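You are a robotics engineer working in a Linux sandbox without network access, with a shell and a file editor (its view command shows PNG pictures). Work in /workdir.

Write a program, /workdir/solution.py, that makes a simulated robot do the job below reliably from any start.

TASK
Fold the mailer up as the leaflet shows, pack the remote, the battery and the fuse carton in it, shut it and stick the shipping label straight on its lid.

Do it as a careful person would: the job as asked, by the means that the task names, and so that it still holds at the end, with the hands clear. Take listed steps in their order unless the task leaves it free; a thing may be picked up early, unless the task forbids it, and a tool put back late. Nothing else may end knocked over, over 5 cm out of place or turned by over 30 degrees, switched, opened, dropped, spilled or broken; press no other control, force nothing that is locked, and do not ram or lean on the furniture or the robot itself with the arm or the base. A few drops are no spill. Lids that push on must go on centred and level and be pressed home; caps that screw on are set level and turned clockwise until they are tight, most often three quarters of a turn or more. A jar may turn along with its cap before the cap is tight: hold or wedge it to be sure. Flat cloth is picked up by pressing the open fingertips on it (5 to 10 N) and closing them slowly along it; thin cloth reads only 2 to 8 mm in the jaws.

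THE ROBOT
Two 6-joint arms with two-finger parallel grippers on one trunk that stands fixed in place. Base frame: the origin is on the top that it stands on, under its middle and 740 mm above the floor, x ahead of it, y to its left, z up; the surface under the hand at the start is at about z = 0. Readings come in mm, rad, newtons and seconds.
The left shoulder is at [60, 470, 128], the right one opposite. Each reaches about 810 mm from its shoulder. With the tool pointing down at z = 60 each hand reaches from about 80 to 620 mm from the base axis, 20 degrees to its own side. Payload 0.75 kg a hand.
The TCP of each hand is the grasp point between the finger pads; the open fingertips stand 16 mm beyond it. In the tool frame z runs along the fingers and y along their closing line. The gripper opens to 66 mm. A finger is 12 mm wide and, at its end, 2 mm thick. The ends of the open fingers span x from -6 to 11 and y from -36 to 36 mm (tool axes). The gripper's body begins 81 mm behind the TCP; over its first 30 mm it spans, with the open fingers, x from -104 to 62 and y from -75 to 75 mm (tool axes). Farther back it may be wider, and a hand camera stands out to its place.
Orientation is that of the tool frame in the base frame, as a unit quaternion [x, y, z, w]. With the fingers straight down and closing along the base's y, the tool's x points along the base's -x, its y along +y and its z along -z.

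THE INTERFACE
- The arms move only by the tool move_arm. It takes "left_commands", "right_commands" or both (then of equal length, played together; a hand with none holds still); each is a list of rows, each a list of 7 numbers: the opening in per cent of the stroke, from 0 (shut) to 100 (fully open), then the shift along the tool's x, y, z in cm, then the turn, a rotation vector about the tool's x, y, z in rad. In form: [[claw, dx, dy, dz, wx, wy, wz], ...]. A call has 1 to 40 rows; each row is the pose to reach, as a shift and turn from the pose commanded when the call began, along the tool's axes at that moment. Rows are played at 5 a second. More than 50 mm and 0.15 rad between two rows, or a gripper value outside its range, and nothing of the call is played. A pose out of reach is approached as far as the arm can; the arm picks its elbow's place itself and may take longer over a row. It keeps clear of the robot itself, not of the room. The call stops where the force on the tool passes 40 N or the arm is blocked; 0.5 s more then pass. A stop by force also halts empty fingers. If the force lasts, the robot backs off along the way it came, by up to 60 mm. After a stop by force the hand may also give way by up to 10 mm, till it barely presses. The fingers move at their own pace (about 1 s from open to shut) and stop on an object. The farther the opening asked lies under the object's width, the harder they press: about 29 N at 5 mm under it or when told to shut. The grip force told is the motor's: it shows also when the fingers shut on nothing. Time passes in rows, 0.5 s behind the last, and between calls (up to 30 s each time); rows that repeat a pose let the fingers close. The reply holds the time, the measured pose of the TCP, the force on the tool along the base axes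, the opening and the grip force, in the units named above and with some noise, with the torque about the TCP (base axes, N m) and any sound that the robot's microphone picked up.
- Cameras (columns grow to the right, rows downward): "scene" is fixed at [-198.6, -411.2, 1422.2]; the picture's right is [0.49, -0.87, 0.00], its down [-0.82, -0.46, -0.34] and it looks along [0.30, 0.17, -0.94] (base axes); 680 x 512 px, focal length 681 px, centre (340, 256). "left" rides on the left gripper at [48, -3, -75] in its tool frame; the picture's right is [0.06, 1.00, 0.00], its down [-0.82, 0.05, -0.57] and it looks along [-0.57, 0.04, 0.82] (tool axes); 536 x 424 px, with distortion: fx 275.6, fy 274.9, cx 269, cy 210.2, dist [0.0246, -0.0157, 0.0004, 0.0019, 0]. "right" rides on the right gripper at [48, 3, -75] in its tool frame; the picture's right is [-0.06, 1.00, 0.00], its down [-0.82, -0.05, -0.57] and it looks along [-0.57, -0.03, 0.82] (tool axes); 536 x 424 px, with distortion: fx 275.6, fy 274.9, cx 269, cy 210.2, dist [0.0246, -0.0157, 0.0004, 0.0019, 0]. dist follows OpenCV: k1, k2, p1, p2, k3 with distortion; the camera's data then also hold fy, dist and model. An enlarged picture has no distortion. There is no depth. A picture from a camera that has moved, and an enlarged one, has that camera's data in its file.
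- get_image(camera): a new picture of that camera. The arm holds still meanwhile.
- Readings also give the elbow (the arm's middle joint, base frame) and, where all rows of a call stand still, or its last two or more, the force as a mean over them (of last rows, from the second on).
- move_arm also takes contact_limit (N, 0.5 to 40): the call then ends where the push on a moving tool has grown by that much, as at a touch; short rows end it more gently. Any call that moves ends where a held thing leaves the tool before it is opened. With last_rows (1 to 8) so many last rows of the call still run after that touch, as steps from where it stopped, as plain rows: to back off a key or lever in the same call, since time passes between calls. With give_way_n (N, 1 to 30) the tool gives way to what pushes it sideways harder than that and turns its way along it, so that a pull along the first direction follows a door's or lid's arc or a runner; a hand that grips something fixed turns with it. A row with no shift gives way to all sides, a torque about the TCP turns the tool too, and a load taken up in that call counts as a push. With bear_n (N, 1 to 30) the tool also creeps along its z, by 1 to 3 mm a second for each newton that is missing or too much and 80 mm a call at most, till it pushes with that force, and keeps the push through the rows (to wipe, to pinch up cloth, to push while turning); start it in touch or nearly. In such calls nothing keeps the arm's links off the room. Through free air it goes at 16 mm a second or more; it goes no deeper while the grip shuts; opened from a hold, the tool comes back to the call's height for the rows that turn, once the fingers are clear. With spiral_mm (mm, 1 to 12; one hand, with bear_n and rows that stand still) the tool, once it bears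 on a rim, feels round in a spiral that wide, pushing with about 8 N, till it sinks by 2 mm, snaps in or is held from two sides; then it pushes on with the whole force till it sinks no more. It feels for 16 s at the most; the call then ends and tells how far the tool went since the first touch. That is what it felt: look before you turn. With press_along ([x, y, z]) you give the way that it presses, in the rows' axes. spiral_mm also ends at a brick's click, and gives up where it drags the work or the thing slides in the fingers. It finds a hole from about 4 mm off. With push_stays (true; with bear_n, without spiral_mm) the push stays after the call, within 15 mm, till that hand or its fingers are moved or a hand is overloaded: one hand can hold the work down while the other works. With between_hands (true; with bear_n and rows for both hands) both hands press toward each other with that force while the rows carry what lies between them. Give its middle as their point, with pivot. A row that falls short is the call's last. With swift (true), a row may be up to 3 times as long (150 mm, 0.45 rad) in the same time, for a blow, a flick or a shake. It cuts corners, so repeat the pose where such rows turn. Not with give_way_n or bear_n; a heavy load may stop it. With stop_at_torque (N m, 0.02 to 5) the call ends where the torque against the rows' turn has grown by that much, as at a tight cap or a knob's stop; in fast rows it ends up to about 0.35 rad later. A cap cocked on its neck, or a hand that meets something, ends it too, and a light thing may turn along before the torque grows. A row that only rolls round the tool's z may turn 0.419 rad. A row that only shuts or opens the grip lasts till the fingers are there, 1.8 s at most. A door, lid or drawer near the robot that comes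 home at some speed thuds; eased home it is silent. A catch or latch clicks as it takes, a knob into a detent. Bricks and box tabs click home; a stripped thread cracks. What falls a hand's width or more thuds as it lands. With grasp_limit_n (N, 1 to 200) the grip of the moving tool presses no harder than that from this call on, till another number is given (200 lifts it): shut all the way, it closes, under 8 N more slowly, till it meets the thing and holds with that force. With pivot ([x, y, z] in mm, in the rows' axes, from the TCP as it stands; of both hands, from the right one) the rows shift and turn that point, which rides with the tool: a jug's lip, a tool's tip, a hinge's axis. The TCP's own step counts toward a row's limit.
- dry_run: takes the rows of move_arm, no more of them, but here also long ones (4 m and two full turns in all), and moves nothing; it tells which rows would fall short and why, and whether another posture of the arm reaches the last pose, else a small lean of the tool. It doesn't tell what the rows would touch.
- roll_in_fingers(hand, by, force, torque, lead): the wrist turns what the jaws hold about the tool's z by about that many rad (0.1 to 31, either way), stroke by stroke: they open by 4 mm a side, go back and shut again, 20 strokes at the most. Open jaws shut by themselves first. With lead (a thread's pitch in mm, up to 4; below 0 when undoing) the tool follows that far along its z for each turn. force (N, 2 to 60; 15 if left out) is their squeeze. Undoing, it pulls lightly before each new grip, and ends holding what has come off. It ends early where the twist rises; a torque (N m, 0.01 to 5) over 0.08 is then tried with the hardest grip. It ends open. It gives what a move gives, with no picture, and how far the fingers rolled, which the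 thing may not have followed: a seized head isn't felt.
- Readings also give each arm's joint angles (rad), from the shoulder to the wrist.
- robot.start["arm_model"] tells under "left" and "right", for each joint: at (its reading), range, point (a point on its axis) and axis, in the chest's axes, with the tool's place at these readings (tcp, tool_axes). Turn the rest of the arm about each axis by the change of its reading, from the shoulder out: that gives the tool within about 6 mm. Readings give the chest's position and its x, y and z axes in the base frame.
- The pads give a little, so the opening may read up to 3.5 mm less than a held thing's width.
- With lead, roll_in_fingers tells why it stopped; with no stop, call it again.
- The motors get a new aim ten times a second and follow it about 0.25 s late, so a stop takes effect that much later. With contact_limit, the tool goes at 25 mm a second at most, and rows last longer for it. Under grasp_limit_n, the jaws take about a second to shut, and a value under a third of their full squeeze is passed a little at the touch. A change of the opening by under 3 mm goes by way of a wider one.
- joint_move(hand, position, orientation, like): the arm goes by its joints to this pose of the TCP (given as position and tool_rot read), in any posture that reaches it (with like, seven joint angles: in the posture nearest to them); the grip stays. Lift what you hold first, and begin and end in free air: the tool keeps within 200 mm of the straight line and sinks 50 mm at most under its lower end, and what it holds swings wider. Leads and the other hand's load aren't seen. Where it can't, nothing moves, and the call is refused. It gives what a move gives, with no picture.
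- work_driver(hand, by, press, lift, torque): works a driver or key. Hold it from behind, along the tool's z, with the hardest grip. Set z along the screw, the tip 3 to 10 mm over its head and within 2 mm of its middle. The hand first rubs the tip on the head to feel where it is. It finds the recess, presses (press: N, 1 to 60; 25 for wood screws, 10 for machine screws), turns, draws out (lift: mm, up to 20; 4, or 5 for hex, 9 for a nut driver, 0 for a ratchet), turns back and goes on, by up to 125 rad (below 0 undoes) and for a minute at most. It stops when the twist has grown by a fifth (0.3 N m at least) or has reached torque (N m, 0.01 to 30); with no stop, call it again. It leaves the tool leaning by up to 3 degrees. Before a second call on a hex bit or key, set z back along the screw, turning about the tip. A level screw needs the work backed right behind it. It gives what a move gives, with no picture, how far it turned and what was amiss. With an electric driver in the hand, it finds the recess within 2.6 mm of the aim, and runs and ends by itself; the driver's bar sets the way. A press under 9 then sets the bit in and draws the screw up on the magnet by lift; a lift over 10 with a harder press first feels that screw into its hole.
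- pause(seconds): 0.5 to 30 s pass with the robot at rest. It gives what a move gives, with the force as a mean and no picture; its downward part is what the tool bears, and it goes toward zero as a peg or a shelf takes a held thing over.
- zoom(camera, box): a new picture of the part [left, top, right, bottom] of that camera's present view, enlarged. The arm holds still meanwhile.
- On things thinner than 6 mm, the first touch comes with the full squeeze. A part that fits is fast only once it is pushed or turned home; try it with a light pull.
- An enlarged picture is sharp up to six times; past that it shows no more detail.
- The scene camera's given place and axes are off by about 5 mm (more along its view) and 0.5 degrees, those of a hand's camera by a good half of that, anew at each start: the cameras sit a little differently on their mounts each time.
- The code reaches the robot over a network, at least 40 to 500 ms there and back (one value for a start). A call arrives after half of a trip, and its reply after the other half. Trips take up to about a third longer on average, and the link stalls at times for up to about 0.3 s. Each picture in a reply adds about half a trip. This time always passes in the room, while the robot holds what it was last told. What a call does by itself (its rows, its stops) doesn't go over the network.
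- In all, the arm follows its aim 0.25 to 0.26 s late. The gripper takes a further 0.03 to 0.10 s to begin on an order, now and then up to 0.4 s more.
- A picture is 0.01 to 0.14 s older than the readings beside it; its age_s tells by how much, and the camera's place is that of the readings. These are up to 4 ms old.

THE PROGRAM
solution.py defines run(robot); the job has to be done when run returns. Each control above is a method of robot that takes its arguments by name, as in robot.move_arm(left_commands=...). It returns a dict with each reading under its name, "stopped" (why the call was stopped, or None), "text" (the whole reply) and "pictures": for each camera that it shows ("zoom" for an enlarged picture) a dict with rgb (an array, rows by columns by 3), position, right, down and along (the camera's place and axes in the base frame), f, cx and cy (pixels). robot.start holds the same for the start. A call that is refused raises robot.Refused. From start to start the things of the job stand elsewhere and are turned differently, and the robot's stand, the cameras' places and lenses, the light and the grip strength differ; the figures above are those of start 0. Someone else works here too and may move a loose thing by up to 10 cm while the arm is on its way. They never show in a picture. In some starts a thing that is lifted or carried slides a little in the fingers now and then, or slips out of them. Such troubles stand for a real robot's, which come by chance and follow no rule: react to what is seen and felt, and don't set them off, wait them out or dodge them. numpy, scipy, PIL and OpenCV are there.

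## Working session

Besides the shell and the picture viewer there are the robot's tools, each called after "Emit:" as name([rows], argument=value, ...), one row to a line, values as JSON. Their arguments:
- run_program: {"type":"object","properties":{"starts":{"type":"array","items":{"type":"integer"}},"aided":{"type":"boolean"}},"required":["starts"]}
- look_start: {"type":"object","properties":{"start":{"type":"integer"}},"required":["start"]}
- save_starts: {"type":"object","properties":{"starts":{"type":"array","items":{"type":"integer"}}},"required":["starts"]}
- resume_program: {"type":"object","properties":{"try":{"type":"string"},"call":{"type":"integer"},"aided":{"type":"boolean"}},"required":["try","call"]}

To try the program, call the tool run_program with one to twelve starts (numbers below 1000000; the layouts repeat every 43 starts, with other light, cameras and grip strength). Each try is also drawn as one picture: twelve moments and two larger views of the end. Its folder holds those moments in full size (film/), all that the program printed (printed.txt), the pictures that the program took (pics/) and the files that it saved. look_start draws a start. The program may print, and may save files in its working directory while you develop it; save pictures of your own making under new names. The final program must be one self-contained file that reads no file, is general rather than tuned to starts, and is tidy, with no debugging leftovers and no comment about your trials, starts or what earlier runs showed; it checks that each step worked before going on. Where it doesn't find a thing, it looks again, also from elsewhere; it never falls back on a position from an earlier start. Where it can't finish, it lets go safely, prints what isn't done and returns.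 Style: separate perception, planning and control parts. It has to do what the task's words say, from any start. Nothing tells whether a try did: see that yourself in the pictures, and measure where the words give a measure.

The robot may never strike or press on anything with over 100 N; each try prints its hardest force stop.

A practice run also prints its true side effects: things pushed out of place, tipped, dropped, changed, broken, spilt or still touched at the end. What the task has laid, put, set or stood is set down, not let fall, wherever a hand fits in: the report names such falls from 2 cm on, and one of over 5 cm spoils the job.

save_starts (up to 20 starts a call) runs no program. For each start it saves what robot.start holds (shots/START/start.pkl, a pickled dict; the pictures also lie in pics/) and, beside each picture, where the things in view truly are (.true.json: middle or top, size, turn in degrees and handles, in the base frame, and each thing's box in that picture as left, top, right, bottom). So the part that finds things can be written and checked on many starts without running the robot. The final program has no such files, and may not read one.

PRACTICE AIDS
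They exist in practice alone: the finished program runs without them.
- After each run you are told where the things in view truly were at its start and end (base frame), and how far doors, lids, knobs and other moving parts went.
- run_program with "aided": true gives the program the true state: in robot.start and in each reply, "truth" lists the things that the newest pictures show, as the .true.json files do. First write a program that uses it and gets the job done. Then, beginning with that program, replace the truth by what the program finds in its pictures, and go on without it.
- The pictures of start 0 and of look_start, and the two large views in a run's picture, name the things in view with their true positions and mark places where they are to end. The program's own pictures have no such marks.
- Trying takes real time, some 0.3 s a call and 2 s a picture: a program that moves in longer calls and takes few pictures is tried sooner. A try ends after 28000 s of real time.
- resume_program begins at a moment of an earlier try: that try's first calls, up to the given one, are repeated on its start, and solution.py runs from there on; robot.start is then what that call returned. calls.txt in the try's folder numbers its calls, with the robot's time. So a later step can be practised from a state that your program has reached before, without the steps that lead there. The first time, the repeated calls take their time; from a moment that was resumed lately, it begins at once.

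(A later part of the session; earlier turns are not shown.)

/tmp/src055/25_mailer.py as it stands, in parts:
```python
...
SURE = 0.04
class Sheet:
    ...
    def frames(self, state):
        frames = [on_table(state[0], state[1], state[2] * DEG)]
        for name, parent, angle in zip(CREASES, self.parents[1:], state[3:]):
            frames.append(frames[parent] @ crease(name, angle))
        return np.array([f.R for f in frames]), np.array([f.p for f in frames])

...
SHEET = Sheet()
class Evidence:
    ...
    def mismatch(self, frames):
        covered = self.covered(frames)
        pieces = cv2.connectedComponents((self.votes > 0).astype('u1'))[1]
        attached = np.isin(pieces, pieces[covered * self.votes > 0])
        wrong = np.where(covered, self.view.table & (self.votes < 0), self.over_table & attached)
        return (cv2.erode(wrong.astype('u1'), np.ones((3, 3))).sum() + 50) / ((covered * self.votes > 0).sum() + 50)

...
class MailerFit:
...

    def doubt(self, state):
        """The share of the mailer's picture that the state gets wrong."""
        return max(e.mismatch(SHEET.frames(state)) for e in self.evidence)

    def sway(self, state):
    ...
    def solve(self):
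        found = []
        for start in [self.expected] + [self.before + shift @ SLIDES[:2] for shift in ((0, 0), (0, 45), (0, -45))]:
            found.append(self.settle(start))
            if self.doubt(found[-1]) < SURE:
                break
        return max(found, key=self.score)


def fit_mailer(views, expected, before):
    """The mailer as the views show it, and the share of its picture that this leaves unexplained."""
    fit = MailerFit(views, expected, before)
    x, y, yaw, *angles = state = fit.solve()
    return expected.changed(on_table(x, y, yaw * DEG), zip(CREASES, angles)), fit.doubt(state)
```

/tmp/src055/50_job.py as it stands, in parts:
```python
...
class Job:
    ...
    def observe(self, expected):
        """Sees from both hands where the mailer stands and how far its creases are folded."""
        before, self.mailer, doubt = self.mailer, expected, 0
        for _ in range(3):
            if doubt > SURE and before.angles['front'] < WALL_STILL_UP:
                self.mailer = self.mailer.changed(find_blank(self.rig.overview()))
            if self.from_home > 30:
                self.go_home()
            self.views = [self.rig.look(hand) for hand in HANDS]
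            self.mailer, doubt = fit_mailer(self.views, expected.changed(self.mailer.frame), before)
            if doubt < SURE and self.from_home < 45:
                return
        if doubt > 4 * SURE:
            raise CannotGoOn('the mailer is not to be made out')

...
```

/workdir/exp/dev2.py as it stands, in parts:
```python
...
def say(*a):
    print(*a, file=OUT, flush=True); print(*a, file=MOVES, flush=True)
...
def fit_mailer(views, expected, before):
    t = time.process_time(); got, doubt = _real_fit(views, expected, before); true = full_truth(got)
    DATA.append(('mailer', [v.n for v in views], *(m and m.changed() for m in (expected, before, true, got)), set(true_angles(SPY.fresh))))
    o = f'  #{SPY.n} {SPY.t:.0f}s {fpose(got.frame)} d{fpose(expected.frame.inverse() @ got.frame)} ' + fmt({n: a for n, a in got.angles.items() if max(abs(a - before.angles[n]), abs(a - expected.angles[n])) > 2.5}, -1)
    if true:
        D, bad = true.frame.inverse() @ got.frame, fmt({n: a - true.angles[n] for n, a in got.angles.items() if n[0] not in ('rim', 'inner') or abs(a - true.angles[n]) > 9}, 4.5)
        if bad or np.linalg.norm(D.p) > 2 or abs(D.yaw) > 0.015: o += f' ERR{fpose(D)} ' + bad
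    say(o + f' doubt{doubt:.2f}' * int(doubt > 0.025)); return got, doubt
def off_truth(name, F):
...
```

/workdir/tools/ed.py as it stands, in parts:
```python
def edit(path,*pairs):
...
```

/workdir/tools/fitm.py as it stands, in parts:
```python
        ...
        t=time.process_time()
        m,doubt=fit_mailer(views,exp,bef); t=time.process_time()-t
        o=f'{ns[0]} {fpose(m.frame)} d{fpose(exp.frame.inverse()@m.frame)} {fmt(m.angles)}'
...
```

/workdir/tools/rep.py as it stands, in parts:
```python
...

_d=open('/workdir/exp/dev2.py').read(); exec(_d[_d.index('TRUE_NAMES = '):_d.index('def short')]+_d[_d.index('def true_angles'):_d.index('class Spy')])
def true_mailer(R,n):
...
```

View /tmp/a.png

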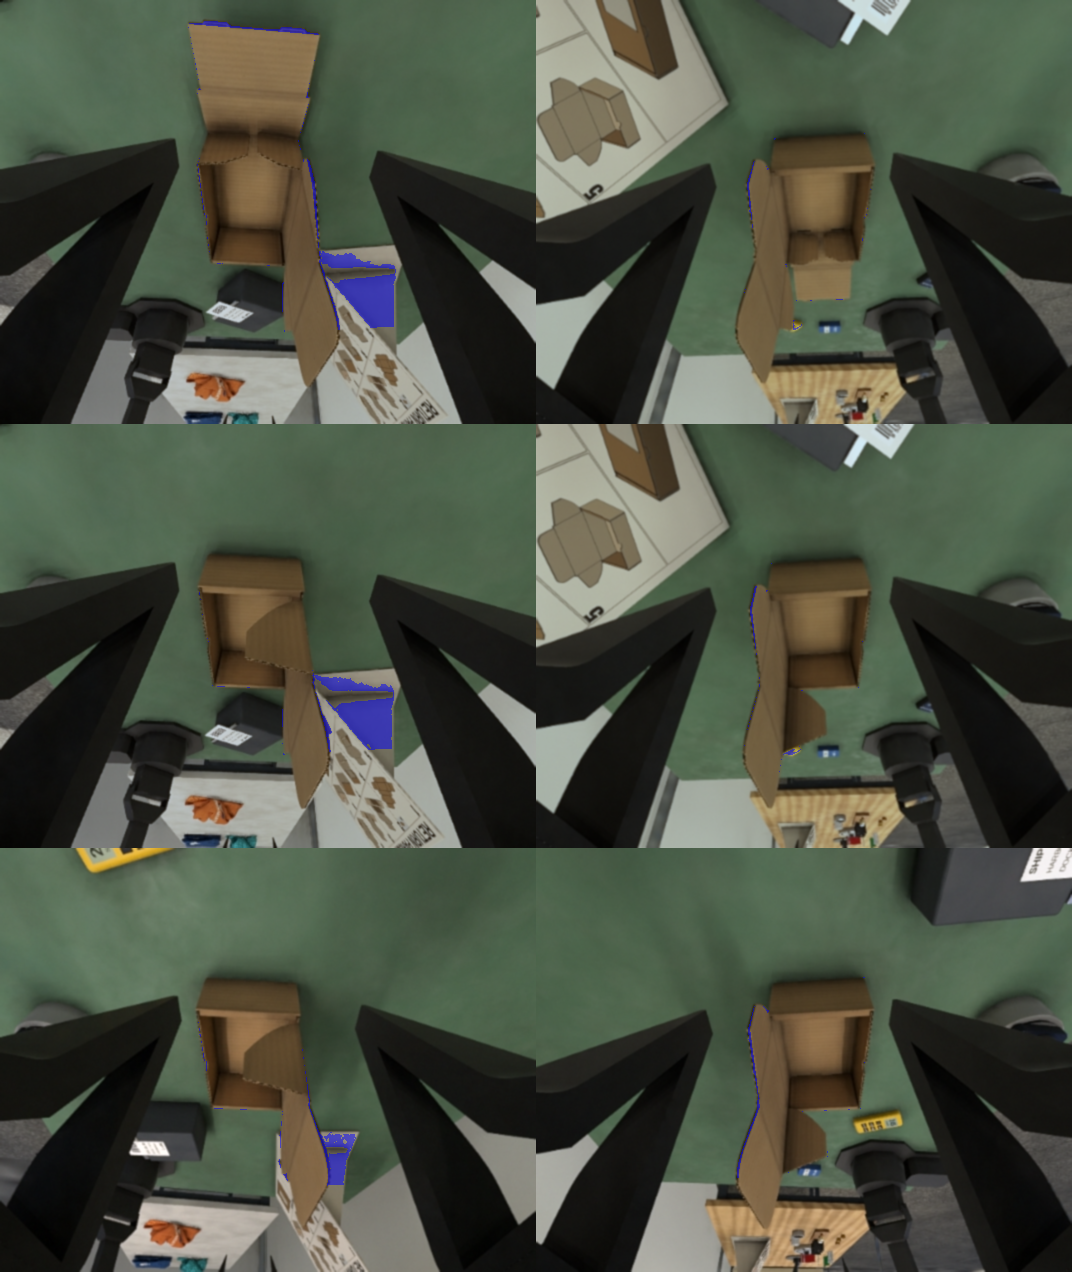

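```bash
cd /workdir && tools/py.sh <<'E'
from ed import edit
edit('src/25_mailer.py',
('''    def doubt(self, state):
        """The share of the mailer's picture that the state gets wrong."""
        return max(e.mismatch(SHEET.frames(state)) for e in self.evidence)
''','''    def doubts(self, state):
        """For each view, the share of the mailer's picture that the state gets wrong."""
        return [e.mismatch(SHEET.frames(state)) for e in self.evidence]
'''),
('if self.doubt(found[-1]) < SURE:','if max(self.doubts(found[-1])) < SURE:'),
('and the share of its picture that this leaves unexplained','and the share of each of its pictures that this leaves unexplained'),
('fit.doubt(state)','fit.doubts(state)'))
edit('src/50_job.py',
('before, self.mailer, doubt = self.mailer, expected, 0','before, self.mailer, doubts = self.mailer, expected, [0]'),
('if doubt > SURE and','if max(doubts) > SURE and'),
('self.mailer, doubt = fit_mailer','self.mailer, doubts = fit_mailer'),
('if doubt < SURE and','if max(doubts) < SURE and'),
('if doubt > 4 * SURE:','if min(doubts) > 3 * SURE:'))
edit('exp/dev2.py',("say(o + f' doubt{doubt:.2f}' * int(doubt > 0.025))","say(o + f' doubt{max(doubt):.2f}/{min(doubt):.2f}' * int(max(doubt) > 0.025))"))
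edit('tools/fitm.py',("m,doubt=fit_mailer(views,exp,bef);","m,doubt=fit_mailer(views,exp,bef); doubt=max(doubt);"))
E
grep -rn "fit_mailer" tools/*.py | cut -c1-160; cat src/10_geometry.py
```

```text
tools/_t.py:16:('self.mailer, doubt = fit_mailer','self.mailer, doubts = fit_mailer'),
tools/_t.py:20:edit('tools/fitm.py',("m,doubt=fit_mailer(views,exp,bef);","m,doubt=fit_mailer(views,exp,bef); doubt=max(doubt);"))
tools/dry.py:77:fit_mailer=lambda v,e,b:(e,0); Rig.look=lambda *a:None; Job.calibrate=lambda *a:None
tools/fitm.py:16:        m,doubt=fit_mailer(views,exp,bef); doubt=max(doubt); t=time.process_time()-t
"""Folds a roll-end mailer, packs it, shuts it and labels it, with two arms."""
import re
from collections import Counter
from contextlib import suppress
from functools import partial
from itertools import product

import cv2
import numpy as np
from scipy.ndimage import map_coordinates
from scipy.optimize import least_squares
from scipy.spatial import ConvexHull
from scipy.spatial.distance import cdist
from scipy.spatial.transform import Rotation

# ======================================================================
# Geometry: rotations, the arms and the die line of the mailer
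# ======================================================================
HANDS = ('left', 'right')
OTHER = {'left': 'right', 'right': 'left'}
SIDE = {'left': -1, 'right': 1}
DEG = np.pi / 180


def vec(*values):
    return np.array(values, float)


UP = vec(0, 0, 1)


def unit(v):
    v = np.asarray(v, float)
    return v / np.linalg.norm(v)


def wrap(angle):
    return (angle + np.pi) % (2 * np.pi) - np.pi


def rot(v):
    return cv2.Rodrigues(np.array(v, float))[0]


def rot_vector(R):
    return Rotation.from_matrix(R).as_rotvec()


def rot_about(axis, angle):
    i, j = (axis + 1) % 3, (axis + 2) % 3
    R = np.zeros(np.shape(angle) + (3, 3))
    R[..., axis, axis] = 1
    R[..., i, i] = R[..., j, j] = np.cos(angle)
    R[..., j, i], R[..., i, j] = np.sin(angle), -np.sin(angle)
    return R


rot_x, rot_y, rot_z = (partial(rot_about, axis) for axis in range(3))


class Frame:
    """A place (mm) and three axes."""

    def __init__(self, p=(0, 0, 0), R=np.eye(3)):
        self.p, self.R = np.array(p, float), R

    def __matmul__(self, other):
        return Frame(self.p + self.R @ other.p, self.R @ other.R)

    def __call__(self, points):
        return np.asarray(points, float) @ self.R.T + self.p

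    def local(self, points):
        return (np.asarray(points, float) - self.p) @ self.R

    def inverse(self):
        return Frame(-self.p @ self.R, self.R.T)

    def shifted(self, by):
        return Frame(self.p + by, self.R)

    def toward(self, other, share):
        turn = rot_vector(self.R.T @ other.R)
        return Frame(self.p + (other.p - self.p) * share, self.R @ rot(turn * share))

    @property
    def yaw(self):
        return np.arctan2(self.R[1, 0], self.R[0, 0])


def on_table(x, y, yaw, z=0):
    return Frame((x, y, z), rot_z(yaw))


# ---- The arms. A hand's frame has the tool's axes and lies between the ends of the fingers.
SHOULDER = {'left': vec(60, 470, 128), 'right': vec(60, -470, 128)}
BASES, MAST = list(SHOULDER.values()), np.zeros(3)
UPPER_ARM, CRANK, FOREARM, WRIST_TO_TCP = 305.9, 0.1959, 300.0, 199.7
TIP = vec(3, 0, 16)
STROKE = 66.0


def forward(hand, q):
    """The TCP's frame for six joint angles."""
    waist = rot_z(q[0])
    forearm = waist @ rot_y(q[1] + q[2])
    wrist = SHOULDER[hand] + waist @ rot_y(q[1] + CRANK)[:, 2] * UPPER_ARM + forearm[:, 2] * FOREARM
    R = forearm @ rot_z(q[3]) @ rot_y(q[4]) @ rot_z(q[5])
    return Frame(wrist + R[:, 2] * WRIST_TO_TCP, R)


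def inverse(hand, tcp, least_bend=0):
    """The joint angles, elbow up, for one or many frames of the TCP."""
    x, y, z = np.moveaxis(tcp.p - tcp.R[..., 2] * WRIST_TO_TCP - SHOULDER[hand], -1, 0)
    waist, out = np.arctan2(y, x), np.hypot(x, y)
    bend = np.arccos(np.clip((out ** 2 + z ** 2 - UPPER_ARM ** 2 - FOREARM ** 2) / (2 * UPPER_ARM * FOREARM), -1, 1))
    bend = np.maximum(bend, least_bend)
    lean = np.arctan2(out, z) - np.arctan2(FOREARM * np.sin(bend), UPPER_ARM + FOREARM * np.cos(bend))
    M = rot_y(-lean - bend) @ rot_z(-waist) @ tcp.R
    return np.stack([waist, lean - CRANK, bend + CRANK, np.arctan2(M[..., 1, 2], M[..., 0, 2]),
                     np.arccos(np.clip(M[..., 2, 2], -1, 1)), np.arctan2(M[..., 2, 1], -M[..., 2, 0])], -1)


def corners(xs, ys, zs):
    return np.array(list(product(xs, ys, zs)), float)


def wire(points, step=16):
    """Points along the edges of the convex body that these span."""
    hull = ConvexHull(points)
    edges = {tuple(sorted(pair)) for face in hull.simplices for pair in zip(face, np.roll(face, 1))}
    lines = [np.linspace(a, b, int(np.linalg.norm(b - a) / step) + 2) for a, b in hull.points[list(edges), :]]
    return np.unique(np.concatenate(lines).round(2), axis=0)


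FINGER = np.concatenate([corners((-5, 5), (0, 1.5), [0]), corners((-25, 20), (6, 27), [-55]),
                         corners((-31, 25), (8, 27), [-69]), corners((-21, 15), (10, 27), [-90])])
GRIPPER = [corners((-21, 15), (-75, 75), (-114, -90)), corners((-33, 33), (-33, 33), (-235, -114)),
           corners((15, 59), (-23, 23), (-130, -85)),
           np.r_[corners([-107], (-24, 24), (-155, -115)), corners([-30], (-45, 45), (-150, -115))]]
FINGER_WIRE, GRIPPER_WIRE = wire(FINGER, 25), np.concatenate([wire(part, 40) for part in GRIPPER])


def both_fingers(points, opening):
    return [(points + (0, opening / 2, 0)) * (1, s, 1) for s in (1, -1)]


# ---- The loose things. An item's frame lies on the table, with x along its short side.
ITEMS = {'remote': vec(48, 100, 16), 'battery': vec(40, 66, 16), 'fuse carton': vec(42, 60, 16)}
LABEL, FEEDER = vec(58, 80, 0), vec(120, 118, 75)
FEEDER_LIP = -16.5  # along the label's y; beyond it the label hangs free
HALF_TURN = on_table(0, 0, np.pi)


def rectangle(size, z=0):
    return np.array([(x * size[0] / 2, y * size[1] / 2, z) for x, y in ((-1, -1), (1, -1), (1, 1), (-1, 1))])


def feeder_outline(label):
    return label(rectangle(FEEDER) + (0, FEEDER_LIP + FEEDER[1] / 2, 0))


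def along_edges(outline, step, shortest=9):
    """Points spread along a closed outline, and the outline's direction at each."""
    points, directions = [], []
    for a, b in zip(outline, np.roll(outline, -1, 0)):
        length = np.linalg.norm(b - a)
        if length >= shortest:
            count = max(1, int(length / step))
            points += [a + (b - a) * (i + 0.5) / count for i in range(count)]
            directions += [(b - a) / length] * count
    return np.array(points), np.array(directions)


# ---- The mailer. Its frame lies on the table under the floor's middle: u to its right, v toward the lid.
CARD = 3.0


def both_halves(half):
    return half + [(-u, v) for u, v in reversed(half) if u]


def die_line():
    """Each panel as (parent, point on its crease, the crease's axis, outline), all as it lies flat."""
    notch = [(0, -119), (5.5, -120.5), (9.5, -124.5), (11, -130)]
    panels = {
        'floor': (None, (0, 0), (1, 0), both_halves([(98.3, -59), (98.3, 59)])),
        'front': ('floor', (0, -59), (-1, 0), both_halves(notch + [(95, -130), (95, -59)])),
        'back': ('floor', (0, 59), (1, 0), both_halves([(95, 59), (95, 130)])),
        'lid': ('back', (0, 130), (1, 0), both_halves([(87.2, 130), (87.2, 244.5)])),
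        'tuck': ('lid', (0, 244.5), (1, 0),
                 both_halves([(82.2, 244.5), (82.3, 286), (81, 294.8), (76.2, 302.4), (69, 307.5), (60, 309.3)])),
    }
    ear = [(95, 62.6), (145.8, 62.6), (149.6, 66.5), (149.6, 112), (124.8, 125.7), (95, 127.6)]
    wing = [(87.2, 133), (97, 134.3), (107, 138.2), (117.3, 144.7), (128.4, 154.7), (138.7, 166.8),
            (148.7, 181.4), (148.7, 216), (87.2, 238.2)]
    for s in (1, -1):
        for name, parent, u, outline in (
                ('outer', 'floor', 98.3, [(98.3, -60.3), (169.4, -60.3), (169.4, 60.3), (98.3, 60.3)]),
                ('rim', ('outer', s), 169.4, [(169.4, -55.9), (176.2, -55.9), (176.2, 55.9), (169.4, 55.9)]),
                ('inner', ('rim', s), 176.2, [(176.2, -55.9), (244.8, -53), (244.8, 53), (176.2, 55.9)]),
                ('back ear', 'back', 95, ear),
                ('front ear', 'front', 95, [(a, -b) for a, b in reversed(ear)]),
                ('wing', 'lid', 87.2, wing)):
            panels[name, s] = (parent, (s * u, 0), (0, -s), [(s * a, b) for a, b in outline[::s]])
    return panels


PANELS = die_line()
BLANK = np.array(both_halves([
    (0, -119), (5.5, -120.5), (9.5, -124.5), (11, -130), (95, -130), (95, -127.6), (124.8, -125.7), (149.6, -112),
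    (149.6, -66.5), (145.8, -62.6), (145.8, -60.3), (169.4, -60.3), (170, -55.9), (244.8, -53), (244.8, -42.8),
    (247.9, -40.4), (247.9, -21.8), (244.8, -19.3), (244.8, 19.3), (247.9, 21.8), (247.9, 40.4), (244.8, 42.8),
    (244.8, 53), (170, 55.9), (169.4, 60.3), (145.8, 60.3), (145.8, 62.6), (149.6, 66.5), (149.6, 112),
    (124.8, 125.7), (95, 127.6), (97, 134.3), (107, 138.2), (117.3, 144.7), (128.4, 154.7), (138.7, 166.8),
    (148.7, 181.4), (148.7, 216), (87.2, 238.2), (87.2, 244.5), (82.2, 244.5), (82.3, 286), (81, 294.8),
    (76.2, 302.4), (69, 307.5), (60, 309.3)]))


PANEL_RIMS = {name: along_edges(np.array([(u, v, CARD / 2) for u, v in panel[3]]), 10, 4)[0]
              for name, panel in PANELS.items()}


def crease(name, angle):
    _, point, axis, _ = PANELS[name]
    R, p = rot(vec(*axis, 0) * angle * DEG), vec(*point, CARD / 2)
    return Frame(p - R @ p, R)


def panel_frame(name, angles):
    """What carries a panel from where it lies flat to where the creases' angles (degrees) put it."""
    return panel_frame(PANELS[name][0], angles) @ crease(name, angles.get(name, 0)) if name else Frame()


class Mailer:
    """Where the mailer stands, how far its creases are folded, and the steps that a picture can't vouch for."""

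    def __init__(self, frame, angles=(), done=()):
        self.frame, self.angles, self.done = frame, {**dict.fromkeys(PANELS, 0.0), **dict(angles)}, set(done)

    def changed(self, frame=None, angles=(), done=()):
        return Mailer(frame or self.frame, {**self.angles, **dict(angles)}, self.done | set(done))

    def points(self):
        """Points on the rims of all panels, in the mailer's own frame."""
        return np.concatenate([panel_frame(name, self.angles)(rim) for name, rim in PANEL_RIMS.items()])


def as_seen_by(hand, angles):
    """The angles, named so that side 1 is this hand's side."""
    return {(name if isinstance(name, str) else (name[0], name[1] * SIDE[hand])): angle for name, angle in angles.items()}
```

```bash
cd /workdir && cat src/20_perception.py
```

```text
# ======================================================================
# Perception: pictures, outlines and the true places of cameras and hands
# ======================================================================
TABLE_COLOUR = vec(79, 100, 77)
MAP_CORNER, MAP_SHAPE, MAP_STEP = vec(-200, -760), (380, 260), 4


class View:
    """A picture, balanced on the table's colour, with its lens and the frame (right, down, along) it was taken from."""

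    def __init__(self, picture, frame=None):
        self.focal = vec(picture['f'], picture.get('fy', picture['f']))
        self.centre = vec(picture['cx'], picture['cy']) - 0.5
        self.dist = picture.get('dist')
        U, _, V = np.linalg.svd(np.c_[picture['right'], picture['down'], picture['along']])
        self.frame = frame or Frame(picture['position'], U @ V)
        self.rgb = cv2.GaussianBlur(picture['rgb'].astype('f4'), (0, 0), 0.7)
        red, green, blue = np.moveaxis(self.rgb, -1, 0)
        for _ in range(2):
            greenish = (green > 0.69 * red + 0.45 * blue) & (green > blue) & (green < 2 * blue) & (green > 35)
            if greenish.mean() > 0.02:
                self.rgb *= TABLE_COLOUR / np.median(self.rgb[greenish][::7], 0)
        self.brightness, self.redness = (red + green + blue) / 3, red - green
        self.greenness = (green - np.maximum(red, blue)) / (green + 25)
        self.hue, self.warmth = self.redness / (red + green + 10), (green - blue) / (green + blue + 10)
        self.table = self.greenness > 0.08
        self.card = (self.hue > np.where(self.brightness > 90, 0.01, 0.05)) & (self.warmth > 0.06) & (self.warmth < 0.36)
        self.free = np.ones(self.table.shape, 'u1')

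    def project(self, points, frame=None):
        X = (frame or self.frame).local(points)
        depth = np.maximum(X[..., 2], 1)
        x, y = X[..., 0] / depth, X[..., 1] / depth
        if self.dist is not None:
            k1, k2, p1, p2, _ = self.dist
            r = np.minimum(x * x + y * y, 2)
            gain, near = 1 + k1 * r + k2 * r * r, r < 2
            x, y = (x * gain + near * (2 * p1 * x * y + p2 * (r + 2 * x * x)),
                    y * gain + near * (p1 * (r + 2 * y * y) + 2 * p2 * x * y))
        return np.stack([x, y], -1) * self.focal + self.centre

    def hide(self, body, margin=6):
        """Marks what a convex body covers as not to be seen."""
        hull = cv2.convexHull(self.project(body).astype('i4'))
        cv2.fillConvexPoly(self.free, hull, 0)
        cv2.polylines(self.free, [hull], True, 0, 2 * margin)

    def sample(self, image, at):
        """The image's values at rows of places; NaN where these are hidden or out of view."""
        at = np.clip(at, -9, 9999).astype('f4')
        return cv2.remap(np.where(self.free, image, np.nan).astype('f4'), at[..., 0], at[..., 1], cv2.INTER_LINEAR, borderValue=np.nan)

    def from_above(self, mask, grid):
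        """Where a grid of places shows in the mask; places seen at a grazing angle don't count."""
        return (self.sample(mask, self.project(grid)) > 0.5) & (self.steepness(grid) > 0.29)

    def steepness(self, points):
        ray = self.frame.p - points
        return ray[..., 2] / np.linalg.norm(ray, axis=-1)

    def colour_of(self, name):
        if name == 'remote':
            return (self.warmth > 0.38) & (self.hue > -0.04) & (self.brightness > 36)
        if name == 'fuse carton':
            return (self.warmth < -0.1) & (self.hue < -0.12)
        if name == 'label':
            return (self.brightness > 130) & (np.abs(self.hue) < 0.06) & (np.abs(self.warmth) < 0.09)
        grey = (np.abs(self.hue) < np.where(self.brightness < 62, 0.1, 0.06)) & (np.abs(self.warmth) < 0.14) & ~self.table
        return grey & (self.brightness < 62) if name == 'feeder' else grey


def map_cells(points):
    return (np.asarray(points)[..., :2] - MAP_CORNER) / MAP_STEP


def map_grid(z):
    row, column = np.indices(MAP_SHAPE)
    return np.stack([column * MAP_STEP + MAP_CORNER[0], row * MAP_STEP + MAP_CORNER[1], np.full(MAP_SHAPE, z)], -1)


def map_area(points, margin=0):
    """The map's cells within a margin of a polygon."""
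    area, outline = np.zeros(MAP_SHAPE, 'u1'), [map_cells(points).round().astype('i4')]
    cv2.fillPoly(area, outline, 1)
    return cv2.polylines(area, outline, True, 1, 1 + 2 * margin // MAP_STEP) > 0


def map_discs(centres, radius):
    area = np.zeros(MAP_SHAPE, 'u1')
    for centre in np.unique(map_cells(centres).round().astype(int), axis=0).tolist():
        cv2.circle(area, centre, radius // MAP_STEP, 1, -1)
    return area > 0


def clear_table(views):
    grid = map_grid(0)
    return np.any([view.from_above(view.table, grid) for view in views], 0)


def search(score, grid, outline, yaws, handicap=0):
    """The frame in which an outline best has high scores within it and low ones around, and how well, up to 1."""
    step = grid[0, 1, 0] - grid[0, 0, 0]
    half, best = int(np.linalg.norm(outline, axis=1).max() / step) + 4, (-np.inf,)
    for yaw in yaws * DEG:
        shape = np.zeros((2 * half + 1, 2 * half + 1), 'f4')
        cv2.fillPoly(shape, [np.round((outline[:, :2] @ rot_z(yaw)[:2, :2].T / step + half) * 16).astype('i4')], 1, shift=4)
        pattern = 2 * shape - cv2.dilate(shape, cv2.getStructuringElement(cv2.MORPH_ELLIPSE, (7, 7)))
        match = cv2.filter2D(score.astype('f4'), -1, pattern / np.abs(pattern).sum(), borderType=cv2.BORDER_CONSTANT) - handicap
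        x, y, z = grid[np.unravel_index(match.argmax(), match.shape)]
        best = max(best, (match.max(), x, y, yaw, z))
    return on_table(*best[1:]), best[0]


def search_blank(view):
    grid = map_grid(0)[::2, ::2]
    return search(1.0 * view.from_above(view.card, grid) - view.from_above(view.table, grid), grid, BLANK, np.arange(0, 360, 4))


def closed(mask, size):
    return cv2.morphologyEx(mask.astype('u1'), cv2.MORPH_CLOSE, cv2.getStructuringElement(cv2.MORPH_ELLIPSE, (size, size))) > 0


# The things whose colours speak against a place being this item's.
NOT_ON = {'remote': ['fuse carton'], 'battery': ['remote', 'fuse carton'], 'fuse carton': ['remote', 'feeder']}


def search_item(views, name, handicap):
    """The place that shows the item's colour in most views, and at whose foot none of them shows the table."""
    foot, grid = map(map_grid, (3, ITEMS[name][2] - 2))
    odds, gap, least = (1.5, 3, 0.6) if name == 'battery' else (0.6, 9, 0.5)  # the battery is as black as the robot
    hits = misses = 0
    for view in views:
        weight, own = view.steepness(grid) ** 4 * ~map_discs(BASES, 100) * ~map_discs([MAST], 48), view.colour_of(name)
        foreign = np.any([view.table, view.card, *map(view.colour_of, NOT_ON[name])], 0) & ~own
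        empty = view.from_above(foreign, grid) | view.from_above(view.table & ~own, foot)
        hits += weight * (view.from_above(own, grid) & ~empty)
        misses += weight * empty
    score = np.where(closed(hits > misses * odds, gap), 1, -1.0 * (misses > 0))
    frame, match = search(score, grid, rectangle(ITEMS[name] - 3), np.arange(0, 180, 5), handicap)
    return on_table(*frame.p[:2], frame.yaw) if match > least else None


def search_label(views, handicap):
    """The white patch of the label's size that shows best in any one view, turned so that the feeder is on its +y side."""
    def best_in(view):
        white = closed(view.from_above(view.colour_of('label'), grid), 7)
        score = np.where(white, 1, -1.0 * view.from_above(view.free, grid))
        return search(score, grid, rectangle(LABEL - 3), np.arange(0, 180, 5), handicap)

    grid = map_grid(FEEDER[2])
    frame, match = max(map(best_in, views), key=lambda found: found[1])
    bare = np.any([view.from_above(view.table, grid) for view in views], 0)
    return min((frame, frame @ HALF_TURN), key=lambda turned: bare[map_area(feeder_outline(turned))].mean()) if match > 0.77 else None


def search_thing(views, name, near=None, not_at=()):
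    """An item's or the label's rough frame, or None. Places near the given one are preferred."""
    handicap = 1.0 * (map_discs(BASES, 115) | map_discs([MAST], 68) | map_discs([MAST, *not_at], 30))
    if near is not None:
        handicap += np.clip(np.linalg.norm((map_grid(0) - near)[..., :2], axis=-1) - 110, 0, 100) / 1000
    return search_label(views, handicap) if name == 'label' else search_item(views, name, handicap)


def edge_normals(view, points, directions, outward, frame=None):
    """Where edge points show in the picture, and the edge's outward normal there."""
    at = view.project(points, frame)
    t = view.project(points + directions, frame) - at
    normal = np.c_[t[:, 1], -t[:, 0]] / np.maximum(np.linalg.norm(t, axis=1), 1e-9)[:, None]
    return at, normal * np.sign(((view.project(points + outward, frame) - at) * normal).sum(1))[:, None]


def peaks(strength, offsets):
    """Each row's highest value and its place, found between the samples."""
    i = np.clip(strength.argmax(1), 1, len(offsets) - 2)
    a, b, c = (strength[np.arange(len(i)), i + k] for k in (-1, 0, 1))
    fine = np.clip((c - a) / np.maximum(2 * (2 * b - a - c), 1e-6), -0.5, 0.5)
    return b, offsets[i] + fine * (offsets[1] - offsets[0])


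class Slab:
    """A flat thing's outline and thickness, and what in a view is above zero on it and below zero around it."""

    def __init__(self, outline, thickness, contrast, step):
        self.points, self.directions = along_edges(outline, step)
        self.thickness, self.contrast = thickness, contrast

    def edges(self, view, frame, reach, camera=None):
        """Points of the silhouette, where an edge shows near each, and that edge's normal."""
        points, directions, up = frame(self.points), self.directions @ frame.R.T, frame.R[:, 2]
        outward = np.cross(directions, up)
        points += np.outer((((camera or view.frame).p - points) * outward).sum(1) < 0, up * self.thickness)
        at, normal = edge_normals(view, points, directions, outward, camera)
        offsets = np.arange(-reach - 3, reach + 3.1, 0.5)
        level = view.sample(self.contrast(view), at[:, None] + offsets[None, :, None] * normal[:, None])
        drop = np.where((level[:, :-12] > 3) & (level[:, 12:] < -3), level[:, 5:-7] - level[:, 7:-5], 0)
        strength, offset = peaks(np.nan_to_num(drop), offsets[6:-6])
        found = strength > 2
        return points[found], (at + offset[:, None] * normal)[found], normal[found]

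    def fit(self, view, frame, reaches):
        """Moves the frame in its plane till the outline lies on the picture's edges. None if too little of it does."""
        def moved(x):
            return frame @ on_table(x[0], x[1], x[2] / 100)

        def misfit(x):
            return ((view.project(moved(x)(frame.local(points))) - seen) * normal).sum(1)

        for reach in reaches:
            points, seen, normal = self.edges(view, frame, reach)
            if len(points) < 20:
                return None
            fit = least_squares(misfit, np.zeros(3), loss='cauchy', f_scale=reach / 5)
            frame = moved(fit.x)
        return frame if (np.abs(fit.fun) < 2.5).sum() > 0.4 * len(self.points) else None


SLABS = {name: Slab(rectangle(size), size[2], lambda view: 9 - 160 * view.greenness, 2) for name, size in ITEMS.items()}
SLABS['blank'] = Slab(np.c_[BLANK, np.zeros(len(BLANK))], CARD, lambda view: view.redness, 5)
SLABS['label'] = Slab(rectangle(LABEL), 0, lambda view: cv2.morphologyEx(view.rgb[..., 2].copy(), cv2.MORPH_CLOSE, np.ones((5, 5))) - 115, 2)


def find_blank(view):
    frame, match = search_blank(view)
    return SLABS['blank'].fit(view, frame, (8, 4, 3)) if match > 0.35 else None


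def find_thing(view, name, near):
    rough = search_thing([view], name, near)
    return rough and SLABS[name].fit(view, rough, (14, 7, 4))


def find_in_box(views, mailer, name):
    """An item's rough frame in the mailer's frame, if it lies in the open box."""
    for view, panel in product(views, list(PANELS)[1:]):
        view.hide((mailer.frame @ panel_frame(panel, mailer.angles))(PANEL_RIMS[panel]), 1)
    found = search_thing(views, name, mailer.frame.p)
    found = found and mailer.frame.inverse() @ found
    return found if found and (np.abs(found.p[:2]) < (85, 55)).all() else None


def locate_camera(view, mailer, trust=0.02):
    """The camera's true frame, from the flat mailer's outline, and the weights of that frame's errors."""
    def moved(x):
        return Frame(view.frame.p + x[:3], rot(x[3:] / 300) @ view.frame.R)

    def misfit(x):
        return np.r_[((view.project(points, moved(x)) - seen) * normal).sum(1), x * trust]

    x = np.zeros(6)
    for reach in (40, 25, 15, 8, 4, 3):
        points, seen, normal = SLABS['blank'].edges(view, mailer, reach, moved(x))
        if len(points) < 60:
            return None
        fit = least_squares(misfit, x, loss='cauchy', f_scale=max(reach / 6, 0.6), x_scale=10, max_nfev=12)
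        x = fit.x
    if np.median(np.abs(fit.fun)) > 0.6:
        return None
    spread = np.linalg.inv(fit.jac.T @ fit.jac) + np.eye(6) * 0.3 ** 2
    return moved(x), np.linalg.cholesky(np.linalg.inv(spread)).T


def finger_outline(opening):
    """The edges of both fingers that the hand's camera sees against the ground, in the hand's frame."""
    points, directions, outward = [], [], []
    for s in (1, -1):
        for start, ahead, out, steps in (((-5, 0, 0), (1, 0, 0), (0, -1, 1), np.arange(2, 8.1, 0.5)),
                                         ((-5, 0, 0), (-0.36, 0.114, -1), (-1, -1, 0), np.arange(2, 25, 2)),
                                         ((5, 1.5, 0), (0.27, 0.45, -1), (1, 0, 0), np.arange(2, 25, 2))):
            mirror = vec(1, s, 1)
            points += [(vec(*start) + (0, opening / 2, 0) + vec(*ahead) * k) * mirror for k in steps]
            directions += [vec(*ahead) * mirror] * len(steps)
            outward += [vec(*out) * mirror] * len(steps)
    return np.array(points), np.array(directions), np.array(outward)


def fit_mount(views, mount, opening):
    """The camera's frame in its hand's frame, from where the dark fingers show."""
    brightest = np.log(np.max([view.rgb[..., :2].sum(-1) for view in views], 0) + 30)
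    points, directions, outward = finger_outline(opening)
    for reach in (28, 14, 6, 3):
        at, normal = edge_normals(views[0], points, directions, outward, mount)
        offsets = np.arange(-reach - 1, reach + 1.1, 0.5)
        level = views[0].sample(brightest if reach > 6 else np.exp(brightest), at[:, None] + offsets[None, :, None] * normal[:, None])
        _, offset = peaks(np.nan_to_num(level[:, 4:] - level[:, :-4]), offsets[2:-2])

        def misfit(x):
            return ((views[0].project(points, mount.shifted(x)) - at) * normal).sum(1) - offset

        mount = mount.shifted(least_squares(misfit, np.zeros(3), loss='soft_l1', f_scale=reach / 6).x)
    return mount


class ArmModel:
    """Where a hand truly is for the angles that its motors read."""
    SPREAD = vec(15, 15, 15, 50, 40, 50, 6, 6, 6, 5, 5, 3, 5, 5, 5, 5)

    def __init__(self, hand, errors=np.zeros(16)):
        self.hand, self.errors = hand, errors
        tilt = rot(vec(*errors[9:11], 0) / 1000)
        self.stand = Frame(errors[6:9] + SHOULDER[hand] - tilt @ SHOULDER[hand], tilt)
        self.camera_turn = Frame(R=rot(errors[13:16] / 1000))

    def offsets(self, q):
        out = UPPER_ARM * np.sin(q[1] + CRANK) + FOREARM * np.sin(q[1] + q[2])
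        sag = vec(0, self.errors[11] * (out - 400) / 100, 0, 0, self.errors[12] * np.sin(q[1] + q[2] + q[4]), 0)
        return (self.errors[:6] + sag) / 1000

    def frame(self, q):
        return self.stand @ forward(self.hand, q + self.offsets(q)) @ Frame(TIP)

    def angles(self, frame):
        q = inverse(self.hand, self.stand.inverse() @ frame @ Frame(-TIP), least_bend=0.22)
        return q - self.offsets(q - self.offsets(q))


def fit_arms(rounds, mounts):
    """Both arms' errors, and the mailer's shift in the last round, that explain where the cameras were found to be."""
    def unpack(x):
        shifts = [on_table(dx, dy, turn / 1000) for dx, dy, turn in x[32:].reshape(-1, 3)]
        return {'left': ArmModel('left', x[:16]), 'right': ArmModel('right', x[16:32])}, shifts

    def misfit(x):
        models, shifts = unpack(x)
        rows = [x / np.r_[ArmModel.SPREAD, ArmModel.SPREAD, [25] * 3 * len(rounds)]]
        for sightings, shift in zip(rounds, shifts):
            for hand, q, found, weights in sightings:
                expected, found = models[hand].frame(q) @ models[hand].camera_turn @ mounts[hand], shift @ found
                rows.append(weights @ np.r_[expected.p - found.p, 300 * cv2.Rodrigues(expected.R @ found.R.T)[0].ravel()])
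        return np.concatenate(rows)

    fit = least_squares(misfit, np.zeros(32 + 3 * len(rounds)), max_nfev=6, x_scale=100)
    models, shifts = unpack(least_squares(misfit, fit.x, loss='soft_l1', f_scale=3, max_nfev=4).x)
    return models, shifts[-1]
```

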